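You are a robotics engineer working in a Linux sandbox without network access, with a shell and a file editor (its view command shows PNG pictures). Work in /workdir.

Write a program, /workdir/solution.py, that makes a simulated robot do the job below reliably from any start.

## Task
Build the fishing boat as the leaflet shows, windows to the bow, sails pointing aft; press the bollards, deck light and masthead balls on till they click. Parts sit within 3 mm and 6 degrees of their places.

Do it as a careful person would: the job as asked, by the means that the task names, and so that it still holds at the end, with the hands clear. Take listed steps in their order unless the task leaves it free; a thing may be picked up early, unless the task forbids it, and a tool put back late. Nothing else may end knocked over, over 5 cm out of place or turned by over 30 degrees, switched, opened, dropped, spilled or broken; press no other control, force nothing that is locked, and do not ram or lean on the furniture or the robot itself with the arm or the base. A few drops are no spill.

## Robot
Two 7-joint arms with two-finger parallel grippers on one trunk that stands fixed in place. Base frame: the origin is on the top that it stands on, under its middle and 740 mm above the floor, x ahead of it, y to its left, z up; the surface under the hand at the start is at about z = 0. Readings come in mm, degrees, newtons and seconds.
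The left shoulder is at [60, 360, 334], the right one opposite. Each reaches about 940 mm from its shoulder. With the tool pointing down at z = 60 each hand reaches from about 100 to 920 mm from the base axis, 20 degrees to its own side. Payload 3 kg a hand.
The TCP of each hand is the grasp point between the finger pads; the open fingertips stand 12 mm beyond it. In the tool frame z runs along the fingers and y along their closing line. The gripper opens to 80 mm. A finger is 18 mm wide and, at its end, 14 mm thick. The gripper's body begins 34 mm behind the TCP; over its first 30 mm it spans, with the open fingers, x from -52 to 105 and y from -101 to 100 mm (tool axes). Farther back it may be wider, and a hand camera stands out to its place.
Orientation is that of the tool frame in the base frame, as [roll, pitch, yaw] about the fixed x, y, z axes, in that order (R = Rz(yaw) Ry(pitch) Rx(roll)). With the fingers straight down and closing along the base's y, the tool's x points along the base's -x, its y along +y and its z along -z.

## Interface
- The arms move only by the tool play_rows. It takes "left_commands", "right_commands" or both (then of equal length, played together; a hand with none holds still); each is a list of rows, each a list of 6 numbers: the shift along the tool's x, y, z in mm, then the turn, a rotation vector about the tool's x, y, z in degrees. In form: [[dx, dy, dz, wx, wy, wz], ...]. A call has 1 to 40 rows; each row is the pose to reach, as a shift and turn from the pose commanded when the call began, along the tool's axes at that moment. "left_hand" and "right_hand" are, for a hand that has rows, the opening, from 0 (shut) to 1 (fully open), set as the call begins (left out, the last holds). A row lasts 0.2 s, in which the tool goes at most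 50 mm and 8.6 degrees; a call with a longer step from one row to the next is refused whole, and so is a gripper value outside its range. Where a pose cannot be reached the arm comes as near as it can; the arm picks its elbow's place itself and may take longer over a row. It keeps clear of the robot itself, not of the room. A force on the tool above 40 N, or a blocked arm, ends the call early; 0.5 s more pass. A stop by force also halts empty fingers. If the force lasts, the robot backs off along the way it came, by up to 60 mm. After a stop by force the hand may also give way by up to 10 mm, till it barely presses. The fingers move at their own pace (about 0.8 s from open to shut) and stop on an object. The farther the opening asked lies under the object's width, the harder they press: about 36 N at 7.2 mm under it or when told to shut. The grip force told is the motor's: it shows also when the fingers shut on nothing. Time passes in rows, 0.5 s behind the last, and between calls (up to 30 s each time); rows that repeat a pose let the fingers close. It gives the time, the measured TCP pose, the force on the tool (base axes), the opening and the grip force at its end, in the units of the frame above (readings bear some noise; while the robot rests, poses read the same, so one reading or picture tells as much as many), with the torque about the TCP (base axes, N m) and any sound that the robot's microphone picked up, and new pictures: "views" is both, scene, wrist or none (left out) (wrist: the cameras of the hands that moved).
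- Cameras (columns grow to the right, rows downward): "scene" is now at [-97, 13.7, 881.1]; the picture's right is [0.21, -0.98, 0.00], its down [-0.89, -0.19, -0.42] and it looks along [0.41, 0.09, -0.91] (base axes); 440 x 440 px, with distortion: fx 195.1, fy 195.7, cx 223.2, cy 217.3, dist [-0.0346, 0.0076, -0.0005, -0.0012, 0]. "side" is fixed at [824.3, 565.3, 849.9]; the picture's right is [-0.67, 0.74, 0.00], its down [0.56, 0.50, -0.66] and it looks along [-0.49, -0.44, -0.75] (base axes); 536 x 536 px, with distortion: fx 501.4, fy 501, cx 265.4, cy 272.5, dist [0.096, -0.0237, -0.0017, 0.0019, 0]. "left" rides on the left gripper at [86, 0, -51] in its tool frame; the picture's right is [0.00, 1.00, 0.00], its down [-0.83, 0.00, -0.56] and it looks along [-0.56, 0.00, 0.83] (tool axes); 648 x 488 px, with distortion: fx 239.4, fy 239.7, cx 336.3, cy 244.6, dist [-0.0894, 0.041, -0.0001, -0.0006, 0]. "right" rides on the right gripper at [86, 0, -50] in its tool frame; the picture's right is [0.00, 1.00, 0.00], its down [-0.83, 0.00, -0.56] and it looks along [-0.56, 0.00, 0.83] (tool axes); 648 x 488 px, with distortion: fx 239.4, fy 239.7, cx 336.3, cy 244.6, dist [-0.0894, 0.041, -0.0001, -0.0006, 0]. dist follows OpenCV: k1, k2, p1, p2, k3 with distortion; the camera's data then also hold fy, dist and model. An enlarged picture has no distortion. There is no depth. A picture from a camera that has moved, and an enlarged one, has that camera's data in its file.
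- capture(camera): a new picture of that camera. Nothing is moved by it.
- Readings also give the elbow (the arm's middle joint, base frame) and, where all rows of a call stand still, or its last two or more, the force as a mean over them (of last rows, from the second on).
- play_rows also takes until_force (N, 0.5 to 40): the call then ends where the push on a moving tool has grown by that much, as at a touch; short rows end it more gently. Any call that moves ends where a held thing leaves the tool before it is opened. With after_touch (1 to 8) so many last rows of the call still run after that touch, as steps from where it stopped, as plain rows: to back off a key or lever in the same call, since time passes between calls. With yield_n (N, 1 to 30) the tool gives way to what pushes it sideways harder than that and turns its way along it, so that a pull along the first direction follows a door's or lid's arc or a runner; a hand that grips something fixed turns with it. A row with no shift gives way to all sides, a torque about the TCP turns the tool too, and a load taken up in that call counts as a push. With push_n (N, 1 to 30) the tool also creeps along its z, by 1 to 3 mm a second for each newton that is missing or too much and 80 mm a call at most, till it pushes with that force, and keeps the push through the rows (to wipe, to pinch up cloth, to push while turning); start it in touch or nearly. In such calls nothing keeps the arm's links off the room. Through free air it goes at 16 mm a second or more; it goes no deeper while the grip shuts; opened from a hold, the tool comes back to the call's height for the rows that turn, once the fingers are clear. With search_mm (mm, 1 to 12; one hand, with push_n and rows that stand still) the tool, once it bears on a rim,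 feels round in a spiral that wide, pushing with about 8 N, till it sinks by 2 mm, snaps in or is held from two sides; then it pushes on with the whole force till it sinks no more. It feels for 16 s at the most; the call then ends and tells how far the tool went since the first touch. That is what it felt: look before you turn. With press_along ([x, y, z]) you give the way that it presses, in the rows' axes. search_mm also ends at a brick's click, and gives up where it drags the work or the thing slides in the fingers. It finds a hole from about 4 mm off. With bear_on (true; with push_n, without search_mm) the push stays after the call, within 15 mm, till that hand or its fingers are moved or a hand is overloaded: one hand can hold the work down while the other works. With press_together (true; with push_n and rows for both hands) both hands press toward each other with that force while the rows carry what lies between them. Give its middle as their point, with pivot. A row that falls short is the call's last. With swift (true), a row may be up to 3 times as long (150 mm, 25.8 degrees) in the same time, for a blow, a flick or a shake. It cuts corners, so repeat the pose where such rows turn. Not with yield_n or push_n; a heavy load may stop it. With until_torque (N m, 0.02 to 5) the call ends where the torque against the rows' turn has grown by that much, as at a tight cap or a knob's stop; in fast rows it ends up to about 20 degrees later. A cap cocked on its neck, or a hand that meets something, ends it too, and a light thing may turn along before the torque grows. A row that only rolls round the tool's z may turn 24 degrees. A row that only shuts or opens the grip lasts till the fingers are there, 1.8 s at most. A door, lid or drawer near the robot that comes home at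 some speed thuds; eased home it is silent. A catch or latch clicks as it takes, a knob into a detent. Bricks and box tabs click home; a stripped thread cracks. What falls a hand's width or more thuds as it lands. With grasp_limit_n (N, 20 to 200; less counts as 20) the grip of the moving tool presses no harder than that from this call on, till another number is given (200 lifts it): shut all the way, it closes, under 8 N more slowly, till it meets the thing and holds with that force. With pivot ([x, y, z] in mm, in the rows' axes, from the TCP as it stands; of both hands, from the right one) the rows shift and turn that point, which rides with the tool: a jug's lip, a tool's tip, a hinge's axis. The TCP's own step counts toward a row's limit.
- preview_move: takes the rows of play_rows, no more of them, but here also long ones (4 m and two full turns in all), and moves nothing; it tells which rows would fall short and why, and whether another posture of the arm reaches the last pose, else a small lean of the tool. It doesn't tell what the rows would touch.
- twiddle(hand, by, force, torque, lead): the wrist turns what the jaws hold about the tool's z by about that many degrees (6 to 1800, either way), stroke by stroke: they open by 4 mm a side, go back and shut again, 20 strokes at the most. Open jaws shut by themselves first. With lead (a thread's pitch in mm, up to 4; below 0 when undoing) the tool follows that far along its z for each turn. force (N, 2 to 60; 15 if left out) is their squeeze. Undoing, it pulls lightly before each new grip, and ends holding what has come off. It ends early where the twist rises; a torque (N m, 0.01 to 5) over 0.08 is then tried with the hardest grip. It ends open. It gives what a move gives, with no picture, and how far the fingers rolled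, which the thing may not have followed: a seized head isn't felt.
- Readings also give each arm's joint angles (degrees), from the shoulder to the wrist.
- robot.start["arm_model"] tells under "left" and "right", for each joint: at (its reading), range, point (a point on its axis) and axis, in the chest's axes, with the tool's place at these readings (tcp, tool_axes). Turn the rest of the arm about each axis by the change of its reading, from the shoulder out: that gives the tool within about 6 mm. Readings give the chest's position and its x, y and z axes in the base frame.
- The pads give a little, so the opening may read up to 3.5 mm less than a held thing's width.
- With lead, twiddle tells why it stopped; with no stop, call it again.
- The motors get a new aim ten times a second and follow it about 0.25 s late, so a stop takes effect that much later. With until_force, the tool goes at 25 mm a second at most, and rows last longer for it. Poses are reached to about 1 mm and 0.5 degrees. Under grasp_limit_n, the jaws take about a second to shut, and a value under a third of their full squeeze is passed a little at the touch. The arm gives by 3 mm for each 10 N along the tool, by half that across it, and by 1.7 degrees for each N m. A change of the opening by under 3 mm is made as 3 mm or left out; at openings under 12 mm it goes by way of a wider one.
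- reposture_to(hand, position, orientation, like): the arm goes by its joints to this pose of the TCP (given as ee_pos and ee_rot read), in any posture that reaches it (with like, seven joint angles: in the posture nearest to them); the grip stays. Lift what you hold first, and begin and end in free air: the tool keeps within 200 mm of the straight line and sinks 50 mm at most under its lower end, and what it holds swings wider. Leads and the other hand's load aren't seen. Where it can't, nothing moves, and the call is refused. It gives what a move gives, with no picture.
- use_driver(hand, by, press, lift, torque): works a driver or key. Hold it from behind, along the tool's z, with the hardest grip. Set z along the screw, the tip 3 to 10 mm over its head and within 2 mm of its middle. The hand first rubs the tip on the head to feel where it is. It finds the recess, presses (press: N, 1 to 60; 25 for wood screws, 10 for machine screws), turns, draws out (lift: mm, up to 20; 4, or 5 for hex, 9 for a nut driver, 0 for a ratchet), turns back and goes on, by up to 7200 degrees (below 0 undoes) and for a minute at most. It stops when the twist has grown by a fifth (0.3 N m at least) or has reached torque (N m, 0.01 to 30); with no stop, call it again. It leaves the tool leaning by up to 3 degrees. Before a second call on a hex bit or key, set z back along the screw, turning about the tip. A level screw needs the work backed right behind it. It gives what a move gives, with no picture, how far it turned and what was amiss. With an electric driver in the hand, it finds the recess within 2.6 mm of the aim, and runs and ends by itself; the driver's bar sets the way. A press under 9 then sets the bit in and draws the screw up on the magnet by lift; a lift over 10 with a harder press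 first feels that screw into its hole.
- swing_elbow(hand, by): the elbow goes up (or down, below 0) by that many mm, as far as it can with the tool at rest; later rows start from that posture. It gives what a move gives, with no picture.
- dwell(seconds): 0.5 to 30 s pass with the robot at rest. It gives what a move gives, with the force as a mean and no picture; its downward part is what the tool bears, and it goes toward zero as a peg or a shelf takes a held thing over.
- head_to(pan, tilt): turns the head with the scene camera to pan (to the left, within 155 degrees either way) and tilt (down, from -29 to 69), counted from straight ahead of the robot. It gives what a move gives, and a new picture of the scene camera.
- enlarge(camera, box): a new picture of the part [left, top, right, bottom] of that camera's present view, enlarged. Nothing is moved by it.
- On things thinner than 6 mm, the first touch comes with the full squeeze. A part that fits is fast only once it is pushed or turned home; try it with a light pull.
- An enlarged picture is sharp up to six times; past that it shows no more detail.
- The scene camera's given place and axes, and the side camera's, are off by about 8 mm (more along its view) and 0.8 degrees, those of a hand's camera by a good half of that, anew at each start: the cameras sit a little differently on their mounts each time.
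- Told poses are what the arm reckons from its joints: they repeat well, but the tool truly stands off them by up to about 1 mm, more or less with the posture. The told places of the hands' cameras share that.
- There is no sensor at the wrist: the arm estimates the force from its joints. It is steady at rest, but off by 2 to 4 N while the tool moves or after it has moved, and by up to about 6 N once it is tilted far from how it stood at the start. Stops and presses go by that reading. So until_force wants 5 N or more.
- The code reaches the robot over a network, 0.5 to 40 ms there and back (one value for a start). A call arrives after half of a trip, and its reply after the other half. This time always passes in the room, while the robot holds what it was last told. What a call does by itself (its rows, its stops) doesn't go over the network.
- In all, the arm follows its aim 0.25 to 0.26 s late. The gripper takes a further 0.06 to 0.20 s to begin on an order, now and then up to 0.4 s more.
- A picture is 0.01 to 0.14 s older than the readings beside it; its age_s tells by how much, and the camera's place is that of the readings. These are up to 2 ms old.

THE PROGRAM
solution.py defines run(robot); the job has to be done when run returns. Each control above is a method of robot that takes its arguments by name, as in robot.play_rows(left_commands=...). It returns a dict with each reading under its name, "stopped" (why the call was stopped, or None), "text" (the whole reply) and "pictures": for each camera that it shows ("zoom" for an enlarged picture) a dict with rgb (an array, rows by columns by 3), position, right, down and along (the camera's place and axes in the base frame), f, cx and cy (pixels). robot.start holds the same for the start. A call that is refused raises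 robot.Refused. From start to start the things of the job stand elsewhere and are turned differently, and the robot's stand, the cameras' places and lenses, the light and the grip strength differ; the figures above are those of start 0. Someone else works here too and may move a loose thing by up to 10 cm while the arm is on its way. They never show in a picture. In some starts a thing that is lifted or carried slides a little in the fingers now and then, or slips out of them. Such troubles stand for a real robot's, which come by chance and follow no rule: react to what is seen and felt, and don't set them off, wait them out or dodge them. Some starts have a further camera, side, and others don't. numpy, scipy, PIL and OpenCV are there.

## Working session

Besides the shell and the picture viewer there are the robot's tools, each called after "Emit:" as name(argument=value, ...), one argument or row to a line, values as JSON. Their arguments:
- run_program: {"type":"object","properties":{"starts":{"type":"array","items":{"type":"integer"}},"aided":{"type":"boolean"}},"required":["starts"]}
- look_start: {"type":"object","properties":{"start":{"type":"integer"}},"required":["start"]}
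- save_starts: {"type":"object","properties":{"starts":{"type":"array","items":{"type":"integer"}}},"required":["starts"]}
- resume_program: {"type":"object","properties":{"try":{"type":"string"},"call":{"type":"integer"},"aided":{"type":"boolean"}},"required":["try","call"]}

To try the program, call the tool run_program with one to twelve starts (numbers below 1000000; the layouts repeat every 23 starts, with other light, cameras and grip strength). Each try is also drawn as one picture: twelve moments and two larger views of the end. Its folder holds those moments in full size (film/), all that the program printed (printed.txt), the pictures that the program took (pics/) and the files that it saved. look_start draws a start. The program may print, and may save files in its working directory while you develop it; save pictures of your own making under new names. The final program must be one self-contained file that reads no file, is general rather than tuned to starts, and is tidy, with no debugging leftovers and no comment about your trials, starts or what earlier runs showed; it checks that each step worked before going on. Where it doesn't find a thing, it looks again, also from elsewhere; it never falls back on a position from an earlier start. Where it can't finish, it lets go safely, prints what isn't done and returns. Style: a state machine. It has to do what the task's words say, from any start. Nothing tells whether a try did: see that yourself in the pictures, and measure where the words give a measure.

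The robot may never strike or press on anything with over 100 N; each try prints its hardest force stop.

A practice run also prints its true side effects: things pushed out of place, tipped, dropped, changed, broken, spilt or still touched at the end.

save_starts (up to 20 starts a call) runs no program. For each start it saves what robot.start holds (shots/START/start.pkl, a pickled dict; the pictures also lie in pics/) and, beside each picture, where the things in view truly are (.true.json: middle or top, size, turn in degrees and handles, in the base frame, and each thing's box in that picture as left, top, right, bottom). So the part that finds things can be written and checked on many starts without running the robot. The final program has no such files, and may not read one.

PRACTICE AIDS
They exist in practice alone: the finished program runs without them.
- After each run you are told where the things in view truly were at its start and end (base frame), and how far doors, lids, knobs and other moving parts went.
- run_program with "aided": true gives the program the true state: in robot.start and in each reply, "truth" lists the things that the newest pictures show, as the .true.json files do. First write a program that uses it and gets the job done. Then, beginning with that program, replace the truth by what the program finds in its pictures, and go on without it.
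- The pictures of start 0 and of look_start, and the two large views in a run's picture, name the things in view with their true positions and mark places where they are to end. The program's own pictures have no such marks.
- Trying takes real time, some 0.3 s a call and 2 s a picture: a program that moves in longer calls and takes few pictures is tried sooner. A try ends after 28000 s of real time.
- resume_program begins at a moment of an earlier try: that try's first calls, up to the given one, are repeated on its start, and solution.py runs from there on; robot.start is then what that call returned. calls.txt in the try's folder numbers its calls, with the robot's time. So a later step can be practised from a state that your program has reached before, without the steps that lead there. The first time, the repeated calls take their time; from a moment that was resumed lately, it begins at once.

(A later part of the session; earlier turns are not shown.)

```bash
cd /workdir && cat src/j_builder.py
```

```text
# ---------------------------------------------------------------- the job

MID_LOOK = 35.0         # an empty hand takes a second look this high over its grip
LAST_LOOK = 3.0         # a held part gets a last look this high over its peg
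TRIAL_PRESS, GENTLE_PRESS, FIRM_PRESS = 9.0, 15.0, 29.0     # N: on a rim, against rubbing, and to make a part click
# Where to feel for a peg, from its measured place: along the camera's view, where that is least sure, and across.
FEELERS = ((0, 0), (1.7, 0), (-1.7, 0), (0, 1.7), (0, -1.7), (3.4, 0), (-3.4, 0), (0, 0))
TOLERANCES = (2.5, 3.5, 5.0)    # how proud (mm), how turned and how tipped (degrees) a fitted part may look
ATTEMPTS = 40           # how often one step may look round, plan or recover


class State(enum.Enum):
    LOOK_ROUND = enum.auto()
    CALIBRATE = enum.auto()
    SEARCH = enum.auto()
    SURVEY = enum.auto()
    MAKE_ROOM = enum.auto()
    PLAN = enum.auto()
    APPROACH = enum.auto()
    TAKE = enum.auto()
    CARRY = enum.auto()
    SET_ASIDE = enum.auto()
    SIGHT = enum.auto()
    AIM = enum.auto()
    SET_ON = enum.auto()
    PRESS = enum.auto()
    LIFT_OFF = enum.auto()
    LET_GO = enum.auto()
    PUSH_HOME = enum.auto()
    CHECK = enum.auto()
    RECOVER = enum.auto()
    PUT_DOWN = enum.auto()
    GIVE_UP = enum.auto()
    FINISH = enum.auto()
    DONE = enum.auto()


class Builder:
    """The state machine. Each state is a method that returns the next state."""

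    def __init__(self, robot):
        self.world = World(robot.start)
        self.hands = {arm: Hand(robot, self.world, arm) for arm in self.world.arms}
        self.planner = Planner(self.world)
        self.scout = Scout(robot, self.world)
        self.scout.measure_table(self.scout.head_view(robot.start["pictures"]["scene"]), 250)
        self.uncalibrated = list(self.hands.values())
        self.todo = list(STEPS)
        self.put_off = set()        # the steps that there is no way to do till something else has been cleared away
        self.cramped = None         # the parts to be set aside ahead of their turn, with the tries left for each
        self.berth = None           # where the hull goes to make room for one of them; it is moved only once
        self.attempts = Counter()   # at each step, since the last one was done
        self.rounds = 0             # how often the head has looked round
        self.feelers = []           # the offsets that are left to try for its peg
        self.setbacks = 0           # how often the held part's way had to be planned anew
        self.rejected = False       # the step's part is on the boat, but has to be taken and set on again
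        self.pushes = 0             # how often the fingertips have pressed on it
        self.felt = False           # they have felt how high it stands
        self.trouble = None         # the latest thing that went wrong
        self.hints = []             # where lost parts may well be: (point, how far round it)
        self.overview = None        # the head's picture of the table
        self.unconfirmed = []       # what the head has found there, and a hand's camera is still to look at
        self.transfer = None        # the plan for the part in work
        self.hand = None            # the hand that carries it out
        self.views = []             # close views of the part before it is gripped
        self.seat = None            # where the part is to end, as last measured

    def run(self, state=State.LOOK_ROUND):
        while state is not State.DONE:
            if state in (State.LOOK_ROUND, State.PLAN, State.RECOVER):
                self.attempts[self.step] += 1
                state = state if self.attempts[self.step] <= ATTEMPTS else State.GIVE_UP
            try:
                state = getattr(self, state.name.lower())()
            except (Trouble, ArithmeticError, LookupError, ValueError) as trouble:
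                self.trouble, state = trouble, State.RECOVER

    @property
    def step(self):
        """The leaflet's next step, passing over those that are put off and those that build on them."""
        free = (step for k, step in enumerate(self.todo) if step not in self.put_off
                and all(math.dist(step.seat[:2], under.seat[:2]) > 25 for under in self.todo[:k]))
        return next(free, self.todo[0])

    @property
    def part(self):
        return self.transfer.part

    @property
    def target(self):
        return self.transfer.targets.poses[self.transfer.place.index]

    def can_rest(self, hand, rest):
        return hand.stands_at(rest) or self.world.arm_room(hand.arm, rest, hand.arm.spheres, [hand.load])[0] > -LEEWAY

    def park(self, hand, rests=None):
        for rest in self.planner.rests(hand.arm) if rests is None else rests:
            if self.can_rest(hand, rest):
                return hand.travel(rest)
        raise Blocked(f"no place to park the {hand.name} arm")

    def go(self, reach, idle):
        """Parks the other arm and travels to the reach, which is not tried again if that fails."""
        hand, other = self.hands[reach.arm], self.hands[self.world.other(reach.arm)]
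        try:
            if not self.can_rest(other, idle):
                self.park(hand)
            self.park(other, [idle])
            hand.travel(reach.posture)
        except Blocked:
            self.world.refused[reach.arm].append(reach.posture)
            raise
        return hand

    def go_best(self, find_reach, hands=None):
        """Sends the hand with the cheapest reach there; returns that hand, or None if neither has a reach."""
        options = []
        for hand in hands or [hand for hand in self.hands.values() if not hand.load]:
            for idle in self.planner.idles(hand.arm):
                reach = find_reach(hand.arm, idle)
                if reach:
                    options.append((reach.cost + self.planner.parking(hand.arm, idle), reach, idle))
                    break
        return self.go(*min(options, key=lambda option: option[0])[1:]) if options else None

    def go_and_look(self, point, distance, hands=None, **how):
        return self.go_best(lambda arm, idle: self.planner.viewpoint(arm, point, distance, idle=idle, **how), hands)

    def look_round(self):
        """With the arms out of the way, in another place each time, the head finds the hull, rack and leaflet."""
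        self.rounds += 1
        for hand in self.hands.values():
            self.park(hand, np.roll(self.planner.rests(hand.arm), 3 - 3 * self.rounds, 0))
        self.overview = self.scout.head_zoom()
        if not self.scout.find_furniture(self.overview):
            raise Trouble("the hull, the rack or the leaflet is not to be seen")
        self.scout.measure_table(self.overview, 250)
        self.world.unknown = min(self.world.unknown, 110.0)
        self.unconfirmed = [self.world.rack]
        return State.CALIBRATE if self.uncalibrated else State.SEARCH

    def calibrate(self):
        """One hand learns how its camera sits, from three views of the hull."""
        hand, hull = self.uncalibrated[0], self.world.hull.pose
        middle = carry(hull, DECK * UP)
        hull_views, finger_views = [], []
        for side in ((-1, 0), (0.4, -hand.arm.side), (0.4, hand.arm.side)):
            if self.go_and_look(middle, 240, [hand], slants=(20, 10), side=side, skip=[self.world.hull]):
                hull_views.append(self.scout.wide(hand))
                finger_views.append(hand.look(hand.pose[:3, 3], 62))
        hull = calibrate(hand, hull, hull_views, finger_views) if len(hull_views) > 1 else None
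        if hull is None:
            raise Trouble(f"the {hand.name} camera's pictures of the hull don't agree")
        if len(self.uncalibrated) == len(self.hands):
            self.scout.realign(self.overview, hull)
        self.uncalibrated.remove(hand)
        self.scout.scan(hand)
        if self.uncalibrated:
            return State.CALIBRATE
        self.scout.note_bare(self.overview)
        return State.SEARCH

    def next_target(self):
        """The point of the table where a missing part is likeliest to be."""
        spots = [(point, 25.0) for point, radius in self.scout.spots(self.overview) if radius < 65 and not self.hints]
        target = self.scout.next_target([*self.hints, *spots, (self.world.hull.pose[:3, 3], 300.0)])
        if target is None:
            self.scout.start_over()
            self.scout.tumbled |= {part.kind for part in self.world.parts.values() if part.pose is None}
            self.attempts[self.step] += ATTEMPTS // 4
            raise Trouble("a part is nowhere to be seen")
        return target

    def search(self):
        """Looks at one more piece of the table, till the rack has been seen from near by and every part is found."""
        if self.world.complete and not self.unconfirmed:
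            if self.world.unknown:
                self.scout.map_clutter()
            self.hints = []
            return State.SURVEY if self.cramped is None else State.PLAN
        hand = self.go_and_look(self.unconfirmed.pop().pose[:3, 3] if self.unconfirmed else self.next_target(), 350)
        if hand and not self.scout.scan(hand):
            return State.LOOK_ROUND
        return State.SEARCH

    def miss(self, part, point, reach):
        """Notes that a part has to be looked for round a point."""
        part.local = part.parent = None
        self.rejected, self.pushes, self.felt = False, 0, False
        self.scout.lost |= {step for step in self.todo if self.world.parts[step] is part}
        self.hints.append((point, reach))
        self.scout.start_over()
        return State.SEARCH

    def survey(self):
        """Finds the parts that the growing boat would box in, and whether the hull shuts one of them in already."""
        planner, parts, bare = self.planner, self.world.parts, self.scout.cells[self.scout.bare]
        steps = [step for step in self.todo if planner.boxed_in(self.todo, step, bare)]
        self.cramped = {parts[step]: 4 for step in steps}
        for step in steps if self.berth is None else ():
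            if planner.stuck(self.todo, step, bare):
                self.berth = planner.better_berth(self.todo, parts[step], bare)
                return State.PLAN if self.berth is None else State.MAKE_ROOM
        return State.PLAN

    def make_room(self):
        """Slides the hull a little over the table, holding it by the rim of its hold."""
        hull, berth = self.world.hull, self.berth
        planned, self.cramped, self.berth = hull.pose, None, None
        hand = self.go_best(self.planner.rim_grip)
        if hand:
            hand.release(RIM_OPENING)
            if not self.scout.scan(hand):
                return State.LOOK_ROUND
            hand.dive()
            if not hand.glide(hull.pose @ inverse(planned) @ raised(hand.pose, -APPROACH), 5, until_force=10):
                raise Blocked("the fingers didn't get round the rim of the hold")
            hand.play(STANDSTILL, 0)
            grip = inverse(hull.pose) @ hand.pose
            hand.glide(berth @ grip, 2, until_force=20)
            moved = hand.pose @ inverse(grip)
            hull.put(frame(moved[:3, 3] * [1, 1, 0], yaw_of(moved)))
            hull.evidence, self.unconfirmed = 0.0, [hull]
            hand.release(RIM_OPENING)
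            hand.withdraw()
        self.berth = berth
        return State.SEARCH

    def next_transfer(self):
        """What brings the job on: saving a part from being boxed in, the step itself, or making the step possible."""
        planner, parts, bare = self.planner, self.world.parts, self.scout.cells[self.scout.bare]
        for step in self.todo[1:]:
            transfer = self.cramped.get(parts[step]) and planner.staging(self.todo, step, bare)
            if transfer:
                self.cramped[parts[step]] -= 1
                return transfer
        part = parts[self.step]
        transfer = planner.fitting(self.step)
        for step in sorted(self.todo, key=lambda step: gap(parts[step].pose, part.pose)):
            if not transfer and parts[step].parent is None and gap(parts[step].pose, part.pose) < 150:
                transfer = planner.staging(self.todo, step, bare)
        return transfer

    def plan(self):
        if self.hand and self.hand.load:
            self.transfer.place = None
            self.setbacks += 1
            return State.CARRY
        if not self.world.complete:
            return State.SEARCH
        if self.world.parts[self.step].parent is self.world.hull and not self.rejected:
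            return State.CHECK
        self.transfer = self.next_transfer()
        if not self.transfer:
            step = self.step
            if not any(self.world.refused.values()):
                self.put_off.add(step)
            self.world.forget_refusals()
            self.attempts[step] += ATTEMPTS // 5
            raise Trouble(f"no way to bring the {step.name} to its place")
        self.hand = self.hands[self.transfer.pick.arm]
        return State.APPROACH

    def approach(self):
        """Goes to where the part is expected, and makes sure that it still lies there."""
        hand, part, transfer, hold = self.hand, self.part, self.transfer, self.transfer.hold
        planned = transfer.pick.pose @ inverse(hold["stance"])
        self.go(transfer.pick, transfer.idle)
        hand.release(hold["opening"])
        if not self.scout.scan(hand):
            return State.LOOK_ROUND
        if part.pose is not None and gap(part.pose, planned) > 15:
            return State.SEARCH
        view = part.pose is not None and self.scout.find_again(hand, part)
        if not view:
            return self.miss(part, planned[:3, 3], 100.0)
        found = aligned(part.kind, part.pose, planned)
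        room = self.planner.hand_room((found @ hold["stance"])[None], APPROACH, hold["opening"], [part],
                                      lean=hold["lean"])[0]
        if gap(found, planned) > 6 or angle(found, planned) > 8 or room <= -LEEWAY:
            return State.SEARCH
        part.put(found, part.parent)
        self.views = [view]
        return State.TAKE

    def take(self):
        """Comes down round the part in two stages, measuring it at each, then grips and lifts it."""
        hand, part, hold = self.hand, self.part, self.transfer.hold
        pose, parent, top = part.pose, part.parent, hand.pose[2, 3]
        hand.dive(hold["lean"])
        for height, pace in ((MID_LOOK, 12), (0.0, 5)):
            if not hand.glide(raised(pose @ hold["stance"], height, hold["lean"]), pace, until_force=10):
                self.world.refused[hand.arm].append(self.transfer.pick.posture)
                raise Blocked("the fingers didn't get round the part")
            self.views.append(self.scout.close_view(hand, part))
            pose = self.scout.triangulate(self.views, part, pose)
            if pose is None:
                raise Trouble("the part is not where it was")
        if not hand.grasp(part, pose, hold):
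            hand.release(hold["opening"])
            self.world.refused[hand.arm].append(self.transfer.pick.posture)
            raise Trouble("the grip missed the part")
        if not hand.withdraw(**({"until_force": 14} if parent else {})) and parent:
            hand.way_out = top
            hand.glide(pose @ hand.grip, 5, until_force=10)
            hand.let_go(hold["opening"], pose, parent)
            raise Blocked("the part didn't come free")
        self.setbacks = 0
        return State.CARRY

    def replan_place(self, choices):
        """Finds a new way to put the part down as it sits in the fingers, or else lets the table undo its sag."""
        hand, transfer = self.hand, self.transfer
        idles = [transfer.idle, *self.planner.idles(hand.arm)]
        for grip, targets in [*((hand.grip, targets) for targets in choices), (hand.first_grip, self.free_spots())]:
            transfer.hold["grip"] = grip
            for drop, idle in itertools.product((0, 2, 4, 8, 12) if targets.aside else (0, 2, 4), idles):
                place = self.planner.placing(hand.arm, self.part, transfer.hold, targets.raised(drop), idle)
                if place:
                    hand.grip, transfer.targets, transfer.place, transfer.idle = grip, targets.raised(drop), place, idle
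                    return
        self.world.forget_refusals()
        raise Blocked("no way to put the part down")

    def free_spots(self):
        return self.planner.free_spots(self.part, self.scout.cells[self.scout.bare])

    def carry(self):
        """Brings the held part over its target, and looks how it sits in the fingers.

        A part that has twice failed to go on is rather set aside, to be gripped anew.
        """
        transfer = self.transfer
        if transfer.place is None:
            seats, spots = self.planner.seats(self.step), self.free_spots()
            anew = self.setbacks > 1 and not self.step.racked
            self.replan_place([spots] if transfer.targets.aside else [spots, seats] if anew else [seats, spots])
        self.go(transfer.place, transfer.idle)
        if transfer.targets.aside and self.setbacks:
            return State.SET_ASIDE
        self.scout.measure_grip(self.hand)
        if self.has_slid():
            return State.PLAN
        self.feelers = list(FEELERS)
        return State.SET_ASIDE if transfer.targets.aside else State.SIGHT

    def has_slid(self):
        """Whether the part sits so differently in the fingers that the plan no longer holds."""
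        transfer, grip, index = self.transfer, self.hand.grip, self.transfer.place.index
        room = self.planner.hand_room(transfer.targets.poses[[index]] @ grip, transfer.targets.heights[index],
                                      transfer.hold["width"] + RELEASE_PLAY, [self.part])[0]
        return room <= -LEEWAY or gap(transfer.hold["grip"], grip) > 6 or angle(transfer.hold["grip"], grip) > 7

    def set_aside(self):
        """Lowers the part on to the table, to take it anew from there."""
        hand, part, transfer, rest = self.hand, self.part, self.transfer, self.target
        hand.dive()
        hand.glide(shifted(rest, 7 * UP) @ hand.grip, 5, until_force=8)
        hand.glide(shifted(rest, -1 * UP) @ hand.grip, 1.5, until_force=6)
        if gap(part.pose, rest) > 6:
            raise Trouble("something lies where the part was to be set down")
        hand.let_go(transfer.hold["width"] + RELEASE_PLAY, rest)
        if lean_of(rest) > 45:
            self.scout.tumbled.add(part.kind)
        self.cramped.pop(part, None)
        return State.PLAN

    def sight(self):
        """Measures the seat from above. The hand draws back from a masthead, which the held part would hide."""
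        hand = self.hand
        if self.step.on in (FORE_MAST, AFT_MAST):
            hand.glide(shifted(hand.pose, 25 * np.cross(hand.pose[:3, 1], UP)), 10, until_force=10)
        wide = self.scout.wide(hand)
        if self.scout.track(wide, self.world.hull) is False:
            return State.LOOK_ROUND
        self.seat = self.scout.measure_seat(hand, self.step, wide)
        if self.step.kind.swivels:
            self.seat = self.seat @ frame(yaw=50 * round(yaw_of(inverse(self.seat) @ self.target) / 50))
        hand.dive()
        return State.AIM

    def seated_tool(self, height):
        """The tool's pose with the held part that high over its seat."""
        return aligned(self.part.kind, self.seat, self.part.pose) @ frame(height * UP) @ self.hand.grip

    def height(self):
        """How high the held part is over its seat."""
        return (inverse(self.seat) @ self.part.pose)[2, 3]

    def last_height(self):
        """How high over its seat the held part is to be let go."""
        return max(self.target[2, 3] - self.seat[2, 3], 0) + 0.6

    def aim(self):
        """Brings the held part close over its peg, looking again at how it sits in the fingers."""
        hand, across = self.hand, self.hand.pose[:3, 1]
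        feeler = np.dot(self.feelers.pop(0), [np.cross(across, UP), across])
        for _ in range(3):
            if not hand.glide(shifted(self.seated_tool(self.step.slide + LAST_LOOK), feeler), 8, until_force=14):
                self.world.refused[hand.arm].append(self.transfer.place.posture)
                raise Blocked(f"something is in the way over the {self.step.name}'s place")
            self.scout.measure_grip(hand)
            if self.has_slid():
                hand.withdraw()
                return State.PLAN
            aimed = shifted(self.seated_tool(self.height()), feeler)
            if gap(hand.pose, aimed) < 0.7 and angle(hand.pose, aimed) < 1.5:
                break
        hand.tare()
        return State.PRESS if self.step.kind.clicks else State.SET_ON

    def sink(self, height, pace):
        """Goes down along the peg till the held part is that high over its seat, or meets something."""
        self.hand.glide(shifted(self.hand.pose, (height - self.height()) * self.seat[:3, 2]), pace, until_force=7)

    def bear_down(self, force, travel):
        """Presses on the held part, and looks whether it has given way in the fingers instead."""
        self.hand.press(force, travel)
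        if not self.hand.clicked:
            self.scout.measure_grip(self.hand, pressed=True)

    def lower(self, height, pace):
        """Brings the held part down to that height, pressing gently where it rubs; tells whether it got there."""
        for _ in range(4):
            self.sink(height, pace)
            stop = self.height()
            if stop > height + 1:
                self.bear_down(GENTLE_PRESS, min(stop - height, 5))
            if self.height() < height + 1 or self.height() > stop - 3:
                break
        return self.height() < height + 2.5

    def set_on(self):
        """Slides the part down its peg, slowly at first."""
        end = self.last_height()
        if self.lower(max(self.step.slide - 4.5, end), 1.5) and (self.lower(end, 4) or self.height() < end + 10):
            return State.LET_GO
        return State.LIFT_OFF

    def press(self):
        """Presses the held part on: lightly till it is past the rim of its peg, and only then firmly."""
        self.sink(self.last_height() + 1, 1.5)
        for force, depth in ((TRIAL_PRESS if self.feelers else FIRM_PRESS, 2.5), (FIRM_PRESS, 4)):
            self.bear_down(force, self.height() + 0.6)
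            if self.hand.clicked:
                break
            if self.height() > self.step.slide - depth:
                return State.LIFT_OFF
        return State.LET_GO

    def lift_off(self):
        """The part has met the rim of its peg: lifts it, to try a little to the side."""
        self.hand.withdraw()
        if not self.feelers:
            raise Trouble(f"the {self.step.name} doesn't go on")
        return State.SIGHT

    def let_go(self):
        seat = aligned(self.part.kind, self.seat, self.world.hull.pose)
        self.rejected, self.pushes, self.felt = False, 0, False
        self.hand.let_go(self.transfer.hold["width"] + RELEASE_PLAY, seat, self.world.hull)
        return State.CHECK

    def push_home(self):
        """Presses the part on with the shut fingertips, which also feel how high it stands."""
        part = self.part
        self.pushes += 1
        hand = self.go_best(lambda arm, idle: self.planner.prod(arm, part, idle))
        if hand:
            self.hand = hand
            hand.release(0)
            self.scout.track(self.scout.wide(hand), self.world.hull)
            hand.dive()
            hand.clicked = False
            top, tip = part.shape.high * UP, FINGERTIP * UP
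            hand.grope(shifted(hand.pose, carry(part.pose, top + 5 * UP) - carry(hand.pose, tip)), 5, 8)
            hand.tare()
            hand.press(FIRM_PRESS if part.kind.clicks else GENTLE_PRESS, 12 + max(self.faults()[0], 0))
            if part.kind.clicks:
                part.put(shifted(part.pose, (carry(hand.pose, tip) - carry(part.pose, top)) * UP), self.world.hull)
                self.felt = True
            hand.withdraw()
        return State.CHECK

    def faults(self):
        """How far the step's part stands proud of its seat, and by how much it is turned and tipped."""
        local, period = self.part.local, self.part.kind.period
        return np.array([local[2, 3] - self.step.seat[2], period and abs(wrap(yaw_of(local), period)), lean_of(local)])

    def look_from_abeam(self, part, distance):
        """Takes a free hand to see a part on the boat from the side, a sail from half aft; the view, or None."""
        hull = self.world.hull.pose
        side = hull[:2, 1] * np.sign(part.local[1, 3].round(-1) or -hull[:2, 1] @ hull[:2, 3])
        side = side - part.kind.swivels * part.pose[:2, 0]
        hand = self.go_and_look(carry(part.pose, part.shape.middle), distance, slants=(40, 30, 50, 20), side=side,
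                                skip=[part])
        if hand:
            self.scout.track(self.scout.wide(hand), self.world.hull)
            return self.scout.close_view(hand, part, 14)
        return None

    def inspect(self):
        """Measures the part on the boat, from a second side if one picture leaves doubt; tells whether it is there."""
        step, part, kind = self.step, self.part, self.step.kind
        views = [self.scout.close_view(self.hand, part, 14)]
        if not kind.swivels:
            sighting = self.scout.measure_fitted(views, step, self.world.seat(step))
            plain = sighting.credible and (not kind.tokens or facing(views, kind, part.pose) > 0.3)
            if (kind.clicks and sighting.cover > 0.4) or (plain and (self.faults() <= TOLERANCES).all()):
                return True
        view = self.look_from_abeam(part, 200)
        sighting = self.scout.measure_fitted([*views, view] if view else views, step, self.world.seat(step))
        return sighting.cover > 0.25 and (kind.clicks or sighting.share > 0.3)

    def check(self):
        """A part is in place once it has clicked, or is seen or felt there. Else it is pressed, retaken or sought."""
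        step, part = self.step, self.part
        if not (step.kind.clicks and self.hand.clicked):
            if not (self.faults()[0] > -3.5 if self.felt else self.inspect()):
                return self.miss(part, part.pose[:3, 3], 150.0)
            proud, turned, tipped = self.faults() > TOLERANCES
            if self.pushes < 2 and (proud or tipped or step.kind.clicks):
                return State.PUSH_HOME
            if turned or tipped or self.faults()[0] > (2.5 if self.felt else 5):
                self.rejected = True
                return State.PLAN
        part.local = frame(step.seat, yaw_of(part.local))
        self.todo.remove(step)
        self.attempts, self.put_off = Counter(), set()
        self.world.forget_refusals()
        return State.PLAN if self.todo else State.FINISH

    def recover(self):
        """Gets the hands into free air, notes a part that has slipped, and picks the job up from what is known."""
        hand = self.hand
        if isinstance(self.trouble, Slipped) and hand.load:
            self.scout.tumbled.add(self.part.kind)
            if hand.still_holds():
                return State.PUT_DOWN
            hand.load = None
            self.miss(self.part, hand.pose[:3, 3], 80.0)
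        for hand in self.hands.values():
            hand.withdraw()
        return State.LOOK_ROUND if self.uncalibrated else State.SEARCH

    def put_down(self):
        """Lowers the held part till it touches, however it hangs: over a free spot, unless it is low down already."""
        hand, part = self.hand, self.part
        if hand.way_out == -np.inf:
            with contextlib.suppress(Blocked):
                self.replan_place([self.free_spots()])
                self.go(self.transfer.place, self.transfer.idle)
            hand.dive()
        hand.grope(shifted(hand.pose, -hand.pose[2, 3] * UP), 3, 8)
        hand.let_go(self.transfer.hold["width"] + PICK_PLAY, part.pose)
        return self.miss(part, hand.pose[:3, 3], 80.0)

    def give_up(self):
        """Puts down what is held, and tells what is not done."""
        with contextlib.suppress(Trouble):
            self.recover()
            if self.hand and self.hand.load:
                self.put_down()
        print(f"Not done: {', '.join(step.name for step in self.todo)} ({self.trouble}).")
        return State.FINISH

    def finish(self):
        for hand in self.hands.values():
            with contextlib.suppress(Trouble):
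                self.park(hand)
        return State.DONE


def run(robot):
    Builder(robot).run()
```

```bash
cd /workdir && cat dev/seg.sh; cat dev/tt.py; cat dev/n4.py; cat dev/n5.py; cat dev/ev.py
```

```text
#!/bin/bash
# seg.sh RUN_START from to : compact log lines between two call numbers
d=$(ls -d /workdir/runs/$(printf %03d ${1%_*})_start${1#*_}); python3 - "$d/log.txt" $2 $3 "$4" <<'PY'
import sys,re
f,a,b,pat=sys.argv[1],int(sys.argv[2]),int(sys.argv[3]),sys.argv[4]
for l in open(f):
    m=re.match(r'\s*\[(\d+)\]',l)
    if m and a<=int(m[1])<=b and not re.search('examine|ringed|find:|track:|settle',l) and (not pat or re.search(pat,l)):
        l=re.sub(r'-?0\.0\b(?!\d)','0',l); l=re.sub(r'\s+',' ',l).replace('until_force','uf').replace('-0. ','0 ').replace(' 0. ',' 0 '); l=re.sub(r' \d+\.\ds ?$','',l)
        print(l.strip()[:175])
PY
# tt.py RUN from to "name"... : changes of the true poses over the run (exact names), at most 14 lines
exec(open('/workdir/dev/ev.py').read())
for run in runs(A[0]):
    seen=[]; out=[]
    for c in calls_of(run):
        if int(A[1])<=c[0]<=int(A[2]) and isinstance(c[3],dict) and c[3].get('truth'):
            for t in c[3]['truth']:
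                if t['name'] in A[3:]:
                    key=np.r_[t['centre'],(t.get('tilt') or 0)/2]
                    if not any(n==t['name'] and np.abs(k-key).max()<3 for n,k in seen[-6:]):
                        seen.append((t['name'],key)); out.append(f"{c[0]} {t['name'][:8]} {np.int_(t['centre']).tolist()} y{t.get('yaw'):.0f} t{t.get('tilt')}")
    _print(run,' | '.join(out[-14:]))
exec(open('/workdir/dev/ev.py').read())
run,name=A[0],A[1]; ims=[]
step=next(s for s in STEPS if s.name==name)
for c in map(int,A[2:]):
    try: e=at(run,c)
    except StopIteration: _print('no',c); continue
    b,h,v=stage(e); W=b.world; part=W.parts[step]
    P=part.pose if part.pose is not None else W.seat(step)
    ims.append(crop(v,part.shape,[P],400,str(c),grow=1.6 if part.shape.radius<30 else .7))
sheet(ims,min(len(ims),4))
exec(open('/workdir/dev/ev.py').read())
run=A[0]; print=_print
print([(e['call'],e['caller'][-3:-1]) for e in looks(run) if int(A[1])<=e['call']<=int(A[2]) and 'wide' not in e['caller']])
# offline access to the looks of a run: looks(RUN) -> events; stage(e) -> (builder, hand, view) as at that look
import sys,io,os,collections; A=sys.argv[1:]; sys.argv=['x']; exec(open('/workdir/dev/replay.py').read().split("if __name__")[0])
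LOG=io.StringIO()
class R: n=0; t=0; f=None
REC=R
calls_of=functools.cache(calls_of)
def runs(*specs): return [f'{int(d.split("/")[-1][:3])}_{d.split("start")[-1]}' for s in specs for d in sorted(glob.glob(f'/workdir/runs/{int(s.split("_")[0]):03d}_start{(s+"_*").split("_")[1]}'))]
@functools.cache
def looks(run):
    f=open(rundir(run)+'/events.pkl','rb'); out=[]
    while True:
        try: out.append(dict(pickle.load(f),run=run))
        except EOFError: return out
def at(run,call): return next(e for e in looks(run) if e['call']==call)
@functools.cache
def builder(run):
    F=Fake(run); F.by={c[0]:c for c in F.c}; b=Builder(F); b.fake=F; return b
class One:
    Refused=Exception
    def __init__(s,r): s.r=r
    def __getattr__(s,n): return lambda **k:s.r
def stage(e):
    b=builder(e['run']); W=b.world; by=restore(W,e); b.by=by
    for h in b.hands.values():
        d=e['hands'][h.name]; h.correction,h.mount,h.green=(np.array(d[k]) for k in('correction','mount','green'))
        h.load=by.get(d['load']); h.grip=None if d['grip'] is None else np.array(d['grip']); W.postures[h.arm]=np.array(d['q']); W.openings[h.arm]=e['open'][h.name]
    b.todo=[s for s in STEPS if s.name not in e['done']]; b.scout.tumbled={s.kind for s in STEPS if s.name in e['tumbled']}
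    h=next(h for h in b.hands.values() if h.name==e['by']); r=with_pics(e['run'],e['call'],b.fake.by[e['call']][3])
    h.robot=One(r); h.pose=np.eye(4)
    v=_look(h,*(() if h.name in r['pictures'] else (np.array([0.,0,200]),50))).balance(e['green']); v.call=e['call']
    return b,h,v
def truth_at(run,call):
    c=[c for c in calls_of(run) if c[0]<=call and isinstance(c[3],dict) and c[3].get('truth')]; return c[-1][3]['truth']
def crop(v,shape,poses,S=300,label='',grow=.62):
    px=v.project(carry(poses[0],shape.corners)); c=(px.min(0)+px.max(0))/2; r=np.ptp(px,axis=0).max()*grow; sc=min(S/2/r,6)
    im=draw(v,[(shape,p) for p in poses],sc)
    im=cv2.getRectSubPix(im,(S,S),tuple((c*sc).tolist())); cv2.putText(im,label,(3,14),0,.45,(255,255,0),1); return im
def sheet(ims,cols,path='/workdir/v/a.png'):
    ims=list(ims)
    while len(ims)%cols: ims.append(0*ims[0])
    cv2.imwrite(path,np.vstack([np.hstack(ims[i:i+cols]) for i in range(0,len(ims),cols)]))
```

```bash
cd /workdir && bash dev/seg.sh 35_21 425 475 | cut -c1-220
```

```text
[425] measure_seat: (284.62 -111.90 62.13 | yaw -90 lean 0) hull (284.55 -9.28 0.16 | yaw -90 lean 0)
[425] == aim fore mast t=557 m301
[426] r rows4 [ 0.6 -0.1 24.4 0.2 0 0. ] uf=14 -> [284.3, -112.3, 203.9] F [-0.6, -0.1, -1.2] w 9.9 32.0
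[427] measure_grip: [0, 0, 0, 0.1, -0.1, 0] share 0.74 0.76 part (285.59 -111.68 88.55 | yaw 45.0 lean 0.5)
[427] == set_on fore mast t=562 m301
[428] r rows6 [0. 0 7.9 0 0. 0 ] uf=7 -> [284.0, -112.7, 196.3] F [-0.6, 1.8, -1.9] w 9.9 32.0
[429] r rows5 [ 0 0.1 18. 0 0. 0 ] uf=7 -> [284.7, -112.5, 178.3] F [0.3, -0.3, -1.2] w 9.9 31.8 stopped in row 5 (right hand): the force on the tool changed by as much as was
[429] == let_go fore mast t=569 m301
[430] r rows1 [0. 0 0. 0 0. 0.] right_hand=0.21 -> [284.7, -112.5, 178.3] F [0.4, -0.2, -1.3] w 16.7 0.2
[431] r rows5 [ -0.1 -0.2 -49.8 0 0. 0 ] -> [284.7, -112.0, 228.2] F [-0.3, 1.4, -1.4] w 16.7 0
[431] == check fore mast t=572 m301
[432] measure_fitted: 1 cover 0.98 share 0.77 off [-0.05, 0.42, 0.06] [-0.1, 0.1, 0]
[432] == plan aft mast t=572 m301
[432] transfer: right cost 5.3 (pick 4.5 place 0.8) w10/22 grip [ -1. 0 115.9] tilt 15 slant 15/15 q [65. 54. -5. 58. 0 53. 15.] -> [ 66. 0 -1. 139. 6. 27. -15.] z 178 idle 0
[432] == approach aft mast t=572 m301
[436] r rows1 [0. 0 0. 0 0. 0.] right_hand=0.28 -> [458.3, 365.5, 202.7] F [-0.1, 1.4, -1.4] w 21.9 0.2
[438] identify: [715.3 353.3 12. ] r15 STRANGER
[439] find_again: (460.06 367.48 12.01 | yaw -117.4 lean 0.2)
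[439] == take aft mast t=580 m301
[440] r rows4 [ 9. -0.1 38.6 -0.1 -0.2 0.1] uf=10 -> [458.4, 366.6, 163.5] F [1.4, 1.3, -1.7] w 21.9 0
[441] triangulate: 2 (459.63 367.18 12.03 | yaw 47.6 lean 0.1) [38.74, -1.39, 146.33]
[442] r rows8 [ 9. -1. 34.3 0.2 0.4 0 ] uf=10 -> [460.2, 366.6, 128.2] F [0.7, 2.3, -0.9] w 21.9 0
[443] triangulate: 3 (459.42 366.84 12.53 | yaw 47.6 lean 0.1) [30.14, 0.78, 111.64]
[444] r rows1 [0. 0 0. 0 0. 0.] right_hand=0 -> [460.1, 366.6, 128.2] F [0.6, 2.2, -0.6] w 9.9 32.5
[445] r rows7 [-19.1 -0.1 -71.8 0 0. 0 ] uf=14 -> [460.3, 366.3, 201.9] F [-1.2, 0, -2.3] w 8.9 32.4
[445] == carry aft mast t=590 m301
[448] measure_grip: [0, -0.1, 0, 0, 0.1, 0] share 0.50 0.58 part (283.96 125.15 122.51 | yaw 75.2 lean 0)
[448] == sight aft mast t=594 m301
[450] measure_seat: (284.86 126.10 62.22 | yaw -90 lean 0) hull (284.90 -9.48 0.18 | yaw -90 lean 0)
[450] == aim aft mast t=594 m301
[451] r rows3 [ 4.8 -0.5 21.8 0 0. 0 ] uf=14 -> [285.0, 126.0, 215.8] F [0.4, 1.8, -2.5] w 8.9 31.9
[452] measure_grip: [0, 0, 0, 0, 0, 0] share 0.50 0.56 part (285.40 125.91 100.17 | yaw 75.2 lean 0.1)
[452] == set_on aft mast t=599 m301
[453] r rows5 [1.9 0 7.2 0 0. 0 ] uf=7 -> [284.8, 125.8, 208.0] F [1.4, 1.3, -2.1] w 8.9 32.0
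[454] r rows8 [ 7.6 0.1 28.5 0 0. 0 ] uf=7 -> [285.1, 126.5, 196.4] F [0.1, 2.8, -1.6] w 8.9 32.2 stopped in row 6 (right hand): the force on the tool changed by as much as wa
[455] r rows1 [0.2 0.1 1.4 0 0. 0 ] -> [285.1, 126.6, 196.4] F [-0.2, 2.3, 0.4] w 8.9 31.5
[456] r rows1 [0.3 0.1 1.4 0 0. 0 ] -> [285.3, 127.0, 196.4] F [0.4, 2.1, 4.6] w 8.9 32.0
[457] r rows1 [0.3 0 1.4 0 0. 0 ] -> [285.7, 127.8, 196.5] F [0.4, 2.1, 6.4] w 8.9 31.6
[458] r rows1 [0.3 0 1.4 0 0. 0 ] -> [285.7, 127.5, 196.4] F [-0.4, 1.9, 7.4] w 8.9 32.0
[459] r rows1 [0.4 0.1 1.3 0 0. 0 ] -> [285.4, 127.8, 196.4] F [-0.4, 1.2, 11.8] w 8.9 32.1
[460] r rows1 [0.5 0.1 1.3 0 0. 0 ] -> [285.5, 128.3, 196.4] F [0.6, 2.0, 14.3] w 8.9 31.4
[461] r rows1 [-1.8 0 -6.5 0 0. 0 ] -> [285.0, 127.7, 196.4] F [1.1, 0.9, 3.0] w 8.9 31.7
[462] measure_grip: [0, 0, 0, 0, 0.2, 0] share 0.49 0.56 part (285.14 127.32 80.75 | yaw 75.2 lean 0.2)
[462] == lift_off aft mast t=610 m301
[463] r rows4 [-11. -0.1 -40.3 0 0. 0 ] -> [284.5, 126.7, 236.7] F [0.6, 0.3, -1.1] w 8.9 31.9
[463] == sight aft mast t=613 m301
[465] measure_seat: (284.98 126.03 62.27 | yaw -90.1 lean 0) hull (284.79 -9.56 0.24 | yaw -90.1 lean 0)
[465] == aim aft mast t=613 m301
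[466] r rows3 [ 4.2 -0.6 20.6 -0.1 -0.2 0 ] uf=14 -> [285.6, 127.6, 215.5] F [-0.2, 0.5, -1.8] w 8.9 32.2
[467] measure_grip: [0, 0, 0, 0, 0.1, 0] share 0.50 0.58 part (285.26 127.44 99.88 | yaw 75.2 lean 0.1)
[467] == set_on aft mast t=615 m301
[468] r rows5 [ 1.9 0 6.9 0 0. 0 ] uf=7 -> [285.7, 128.0, 208.6] F [0.2, 1.5, -3.0] w 8.9 31.8
[469] r rows8 [ 7.9 0 29. 0 0. 0 ] uf=7 -> [285.8, 128.4, 196.2] F [0, 2.4, -0.1] w 8.9 31.9 stopped in row 6 (right hand): the force on the tool changed by as much as was ask
[470] r rows1 [0.1 0 1.4 0 0. 0 ] -> [285.8, 128.4, 196.2] F [0, 2.1, 1.5] w 8.9 32.3
[471] r rows1 [0.1 0 1.4 0 0. 0 ] -> [286.0, 128.7, 196.2] F [-0.6, 1.1, 4.9] w 8.9 32.1
[472] r rows1 [0.3 0.1 1.4 0 0. 0 ] -> [286.0, 128.8, 196.2] F [-1.2, -0.2, 6.7] w 8.9 31.5
[473] r rows1 [0.5 0.1 1.3 0 0. 0 ] -> [286.0, 128.8, 196.2] F [-1.8, -1.0, 9.1] w 8.9 31.8
[474] r rows1 [0.6 0.2 1.3 0 0. 0 ] -> [285.9, 128.8, 196.2] F [0.1, 1.1, 12.2] w 8.9 32.1
[475] r rows1 [ 0.3 0 1.4 0 0. 0 ] -> [285.9, 128.8, 196.2] F [-0.3, 0.4, 14.2] w 8.9 32.7
```

```bash
cd /workdir && python3 - <<'E'
import sys; sys.argv=['x']
exec(open('/workdir/dev/ev.py').read())
for c in calls_of('35_21'):
    if 438<=c[0]<=470 and isinstance(c[3],dict) and c[3].get('truth'):
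        _print(c[0],[(t['name'],np.round(t['centre'],1).tolist(),t.get('tilt')) for t in c[3]['truth'] if 'mast' in t['name']])
E
python3 dev/n4.py 35_21 "aft mast" 443 448 452 462
```

```text
438 [('mast', [285.0, -112.0, 132.0], 0), ('mast', [460.0, 367.0, 82.0], 0), ('mast collar', [206.0, 262.0, 8.0], 0)]
439 [('mast', [285.0, -112.0, 132.0], 0), ('mast', [460.0, 367.0, 82.0], 0), ('mast collar', [206.0, 262.0, 8.0], 0)]
440 [('mast', [285.0, -112.0, 132.0], 0), ('mast', [460.0, 367.0, 82.0], 0), ('mast collar', [206.0, 262.0, 8.0], 0)]
441 [('mast', [285.0, -112.0, 132.0], 0), ('mast', [460.0, 367.0, 82.0], 0), ('mast collar', [206.0, 262.0, 8.0], 0)]
442 [('mast', [285.0, -112.0, 132.0], 0), ('mast', [460.0, 367.0, 82.0], 0), ('mast collar', [206.0, 262.0, 8.0], 0)]
443 [('mast', [285.0, -112.0, 132.0], 0), ('mast', [460.0, 367.0, 82.0], 0), ('mast collar', [206.0, 262.0, 8.0], 0)]
444 [('mast', [285.0, -112.0, 132.0], 0), ('mast', [460.0, 367.0, 82.0], 0), ('mast collar', [206.0, 262.0, 8.0], 0)]
445 [('mast', [285.0, -112.0, 132.0], 0), ('mast', [460.0, 366.0, 137.0], 0), ('mast collar', [206.0, 262.0, 8.0], 0)]
446 [('mast', [285.0, -112.0, 132.0], 0), ('mast', [368.0, 261.0, 181.0], 1), ('mast collar', [206.0, 262.0, 8.0], 0)]
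447 [('mast', [285.0, -112.0, 132.0], 0), ('mast', [284.0, 126.0, 174.0], 0), ('mast collar', [206.0, 262.0, 8.0], 0)]
448 [('mast', [285.0, -112.0, 132.0], 0), ('mast', [284.0, 125.0, 174.0], 0), ('mast collar', [206.0, 262.0, 8.0], 0)]
449 [('mast', [285.0, -112.0, 132.0], 0), ('mast', [284.0, 126.0, 174.0], 0), ('mast collar', [206.0, 262.0, 8.0], 0)]
450 [('mast', [285.0, -112.0, 132.0], 0), ('mast', [284.0, 126.0, 174.0], 0), ('mast collar', [206.0, 262.0, 8.0], 0)]
451 [('mast', [285.0, -112.0, 132.0], 0), ('mast', [285.0, 126.0, 151.0], 0), ('mast collar', [206.0, 262.0, 8.0], 0)]
452 [('mast', [285.0, -112.0, 132.0], 0), ('mast', [285.0, 126.0, 151.0], 0), ('mast collar', [206.0, 262.0, 8.0], 0)]
453 [('mast', [285.0, -112.0, 132.0], 0), ('mast', [285.0, 126.0, 144.0], 0), ('mast collar', [206.0, 262.0, 8.0], 0)]
454 [('mast', [285.0, -112.0, 132.0], 0), ('mast', [285.0, 126.0, 132.0], 1), ('mast collar', [206.0, 262.0, 8.0], 0)]
455 [('mast', [285.0, -112.0, 132.0], 0), ('mast', [285.0, 126.0, 132.0], 1), ('mast collar', [206.0, 262.0, 8.0], 0)]
456 [('mast', [285.0, -112.0, 132.0], 0), ('mast', [285.0, 127.0, 132.0], 1), ('mast collar', [206.0, 262.0, 8.0], 0)]
457 [('mast', [285.0, -112.0, 132.0], 0), ('mast', [285.0, 127.0, 132.0], 1), ('mast collar', [206.0, 262.0, 8.0], 0)]
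458 [('mast', [285.0, -112.0, 132.0], 0), ('mast', [285.0, 127.0, 132.0], 1), ('mast collar', [206.0, 262.0, 8.0], 0)]
459 [('mast', [285.0, -112.0, 132.0], 0), ('mast', [285.0, 127.0, 132.0], 1), ('mast collar', [206.0, 262.0, 8.0], 0)]
460 [('mast', [285.0, -112.0, 132.0], 0), ('mast', [285.0, 127.0, 132.0], 1), ('mast collar', [206.0, 262.0, 8.0], 0)]
461 [('mast', [285.0, -112.0, 132.0], 0), ('mast', [285.0, 127.0, 132.0], 1), ('mast collar', [206.0, 262.0, 8.0], 0)]
462 [('mast', [285.0, -112.0, 132.0], 0), ('mast', [285.0, 127.0, 132.0], 1), ('mast collar', [206.0, 262.0, 8.0], 0)]
463 [('mast', [285.0, -112.0, 132.0], 0), ('mast', [285.0, 127.0, 173.0], 0), ('mast collar', [206.0, 262.0, 8.0], 0)]
464 [('mast', [285.0, -112.0, 132.0], 0), ('mast', [285.0, 127.0, 173.0], 0), ('mast collar', [206.0, 262.0, 8.0], 0)]
465 [('mast', [285.0, -112.0, 132.0], 0), ('mast', [285.0, 127.0, 173.0], 0), ('mast collar', [206.0, 262.0, 8.0], 0)]
466 [('mast', [285.0, -112.0, 132.0], 0), ('mast', [285.0, 127.0, 151.0], 1), ('mast collar', [206.0, 262.0, 8.0], 0)]
467 [('mast', [285.0, -112.0, 132.0], 0), ('mast', [285.0, 127.0, 151.0], 1), ('mast collar', [206.0, 262.0, 8.0], 0)]
468 [('mast', [285.0, -112.0, 132.0], 0), ('mast', [285.0, 127.0, 144.0], 1), ('mast collar', [206.0, 262.0, 8.0], 0)]
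469 [('mast', [285.0, -112.0, 132.0], 0), ('mast', [286.0, 127.0, 132.0], 1), ('mast collar', [206.0, 262.0, 8.0], 0)]
470 [('mast', [285.0, -112.0, 132.0], 0), ('mast', [286.0, 127.0, 132.0], 1), ('mast collar', [206.0, 262.0, 8.0], 0)]
```

View /workdir/v/a.png

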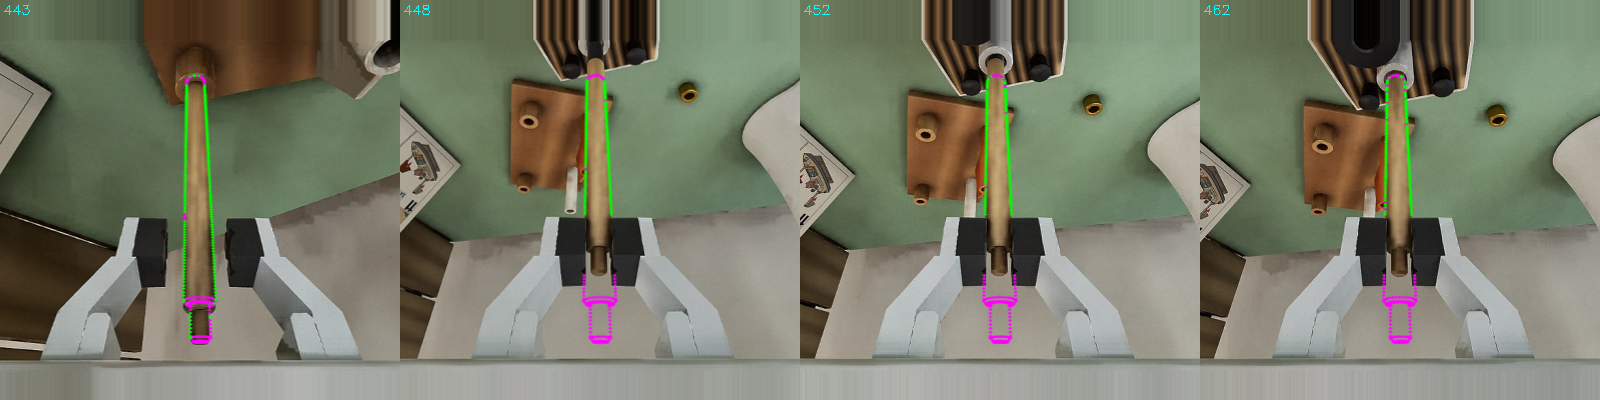

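```bash
cd /workdir && grep -n "    def \|^def \|^class " src/i_scout.py src/c_vision.py | cut -c1-150 && sed -n '/def measure_grip/,/def measure_seat/p' src/i_scout.py
```

```text
src/i_scout.py:10:class Sighting:
src/i_scout.py:19:    def score(self):
src/i_scout.py:23:    def credible(self):
src/i_scout.py:27:def settle(view, kind, matches, tries=3):
src/i_scout.py:42:def ringed(view, sighting):
src/i_scout.py:52:def coverage(views, kind, pose):
src/i_scout.py:60:def facing(views, kind, pose):
src/i_scout.py:71:def leaning(view, kind, pose):
src/i_scout.py:80:def either_way(view, sighting, lying):
src/i_scout.py:92:def examine(view, kind, point, reach, rests, floor=0.0):
src/i_scout.py:108:class Scout:
src/i_scout.py:111:    def __init__(self, robot, world):
src/i_scout.py:123:    def balanced(self, view, green=TABLE_GREEN):
src/i_scout.py:129:    def head_view(self, picture):
src/i_scout.py:134:    def head_zoom(self):
src/i_scout.py:144:    def measure_table(self, view, reach):
src/i_scout.py:161:    def find_furniture(self, view):
src/i_scout.py:184:    def rack_likeness(self, view):
src/i_scout.py:188:        def likeness(pose):
src/i_scout.py:196:    def realign(self, view, hull):
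src/i_scout.py:206:    def track(self, view, thing):
src/i_scout.py:226:    def note_bare(self, view):
src/i_scout.py:235:    def next_target(self, hints):
src/i_scout.py:256:    def start_over(self):
src/i_scout.py:261:    def map_clutter(self):
src/i_scout.py:275:    def loose(self, hand=None):
src/i_scout.py:280:    def missing(self):
src/i_scout.py:284:    def forget_moved(self, view, hand):
src/i_scout.py:293:    def patches(self, view, foreign, floor, counts):
src/i_scout.py:315:    def spots(self, view):
src/i_scout.py:325:    def rests(self, kind):
src/i_scout.py:331:    def faced(self, views, part, pose):
src/i_scout.py:339:    def identify(self, hand, point, radius):
src/i_scout.py:355:        def doubt(part):
src/i_scout.py:364:    def look_at_pegs(self, hand, wide):
src/i_scout.py:377:    def wide(self, hand):
src/i_scout.py:382:    def scan(self, hand, view=None):
src/i_scout.py:406:    def close_view(self, hand, part, margin=8.0):
src/i_scout.py:412:    def find_again(self, hand, part):
src/i_scout.py:434:    def triangulate(views, part, pose):
src/i_scout.py:443:    def measure_grip(self, hand, pressed=False):
src/i_scout.py:470:    def measure_seat(self, hand, step, wide):
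src/i_scout.py:491:    def measure_lean(self, view, mast):
src/i_scout.py:504:    def measure_fitted(self, views, step, seat):
src/i_scout.py:530:def calibrate(hand, hull, hull_views, finger_views):
src/i_scout.py:545:    def hulls(x):
src/i_scout.py:548:    def fingers(x):
src/i_scout.py:552:    def misses(x, tips=()):
src/c_vision.py:21:class View:
src/c_vision.py:24:    def __init__(self, picture, correction=np.eye(4)):
src/c_vision.py:39:    def balance(self, green):
src/c_vision.py:48:    def mask(self, *colours):
src/c_vision.py:59:    def eye(self):
src/c_vision.py:62:    def pixels(self, points):
src/c_vision.py:67:    def _bulge(self, flat):
src/c_vision.py:71:    def project(self, points):
src/c_vision.py:75:    def rays(self, pixels):
src/c_vision.py:82:    def ground(self, pixels, z=0.0):
src/c_vision.py:87:    def within(self, pixels, border=0):
src/c_vision.py:90:    def frames(self, points, border=0):
src/c_vision.py:94:    def shows(self, points, screens=(), margin=0.0):
src/c_vision.py:100:    def sample(self, image, points):
src/c_vision.py:105:    def contrast(self, pixels, normals, blur):
src/c_vision.py:117:class Sight:
src/c_vision.py:120:    def __init__(self, view, shape, relative, limit=1200):
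src/c_vision.py:135:    def at(self, relative):
src/c_vision.py:138:    def edges(self, width):
src/c_vision.py:151:def edge_count(view, shape, pose):
src/c_vision.py:156:def sweep(view, shape, colours, poses, reach, allowed=None):
src/c_vision.py:164:    def cast(points):
src/c_vision.py:190:def nearness(shifts, rate):
src/c_vision.py:195:def search(view, shape, poses, shifts, odds=1.0):
src/c_vision.py:211:def fit(pairs, relatives, spread, widths=(8, 5, 3, 2, 2), start=None):
src/c_vision.py:227:        def moved(y):
src/c_vision.py:244:def refine(views, shape, pose, spread, widths=(8, 5, 3, 2, 2), about=(0, 0, 0)):
src/c_vision.py:248:    def moved(x):
    def measure_grip(self, hand, pressed=False):
        """Looks at the held part, since it may have sagged or swung between the pads, or been pressed up.

        A small part that has slid towards the camera looks much as if it had sagged, which is far likelier.
        """
        view, part = self.close_view(hand, hand.load), hand.load
        shape, before = part.shape, part.pose
        pads = view.tool @ PAD_MIDDLE
        level = unit(np.cross(pads[:3, 1], UP))
        pads[:3, :3] = np.c_[level, pads[:3, 1], np.cross(level, pads[:3, 1])]
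        size, lever = min(shape.radius / 40, 1) ** 2, max(0.4, shape.radius / 45)
        swings, twists = span(20 * size, 1 / lever), span(15 * part.kind.swivels, 1.5)
        slides = grid(span(8 * size, 0.5), [0], span(5, 0.5) + (4.5 if pressed else -3))
        turns = np.r_[lever * swings / size, 0.3 * twists]
        odds = 1 / (1 + 0.04 * np.hypot(np.hypot(slides[:, 0] / size, 0.5 * slides[:, 2]), turns[:, None]))
        poses = [*(pads @ frame(rotation=spin([0, swing, 0])) @ inverse(pads) @ before for swing in swings),
                 *(before @ frame(yaw=twist) for twist in twists)]
        spread = (0.4 * size, 0.5, 0.4, 0.5 * size, size, 2 if part.kind.swivels else 0.5 if part.kind.period else 0.01)
        fits, moved = [], search(view, shape, poses, slides @ pads[:3, :3].T, odds)
        for pose, widths in (before, (4, 3, 2)), (moved, (6, 4, 3, 2)):
            x, share = fit([(view, shape)], lambda y: [inverse(view.pose) @ pads @ nudge(y) @ inverse(pads) @ pose],
                           spread, widths)
            fits.append((pads @ nudge(x) @ inverse(pads) @ pose, share))
        pose, share = fits[1] if fits[1][1] > max(fits[0][1] + 0.08, 0.4) else fits[0]
        hand.grip = inverse(pose) @ view.tool
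        hand.stand(view.tool)

    def measure_seat(self, hand, step, wide):
```

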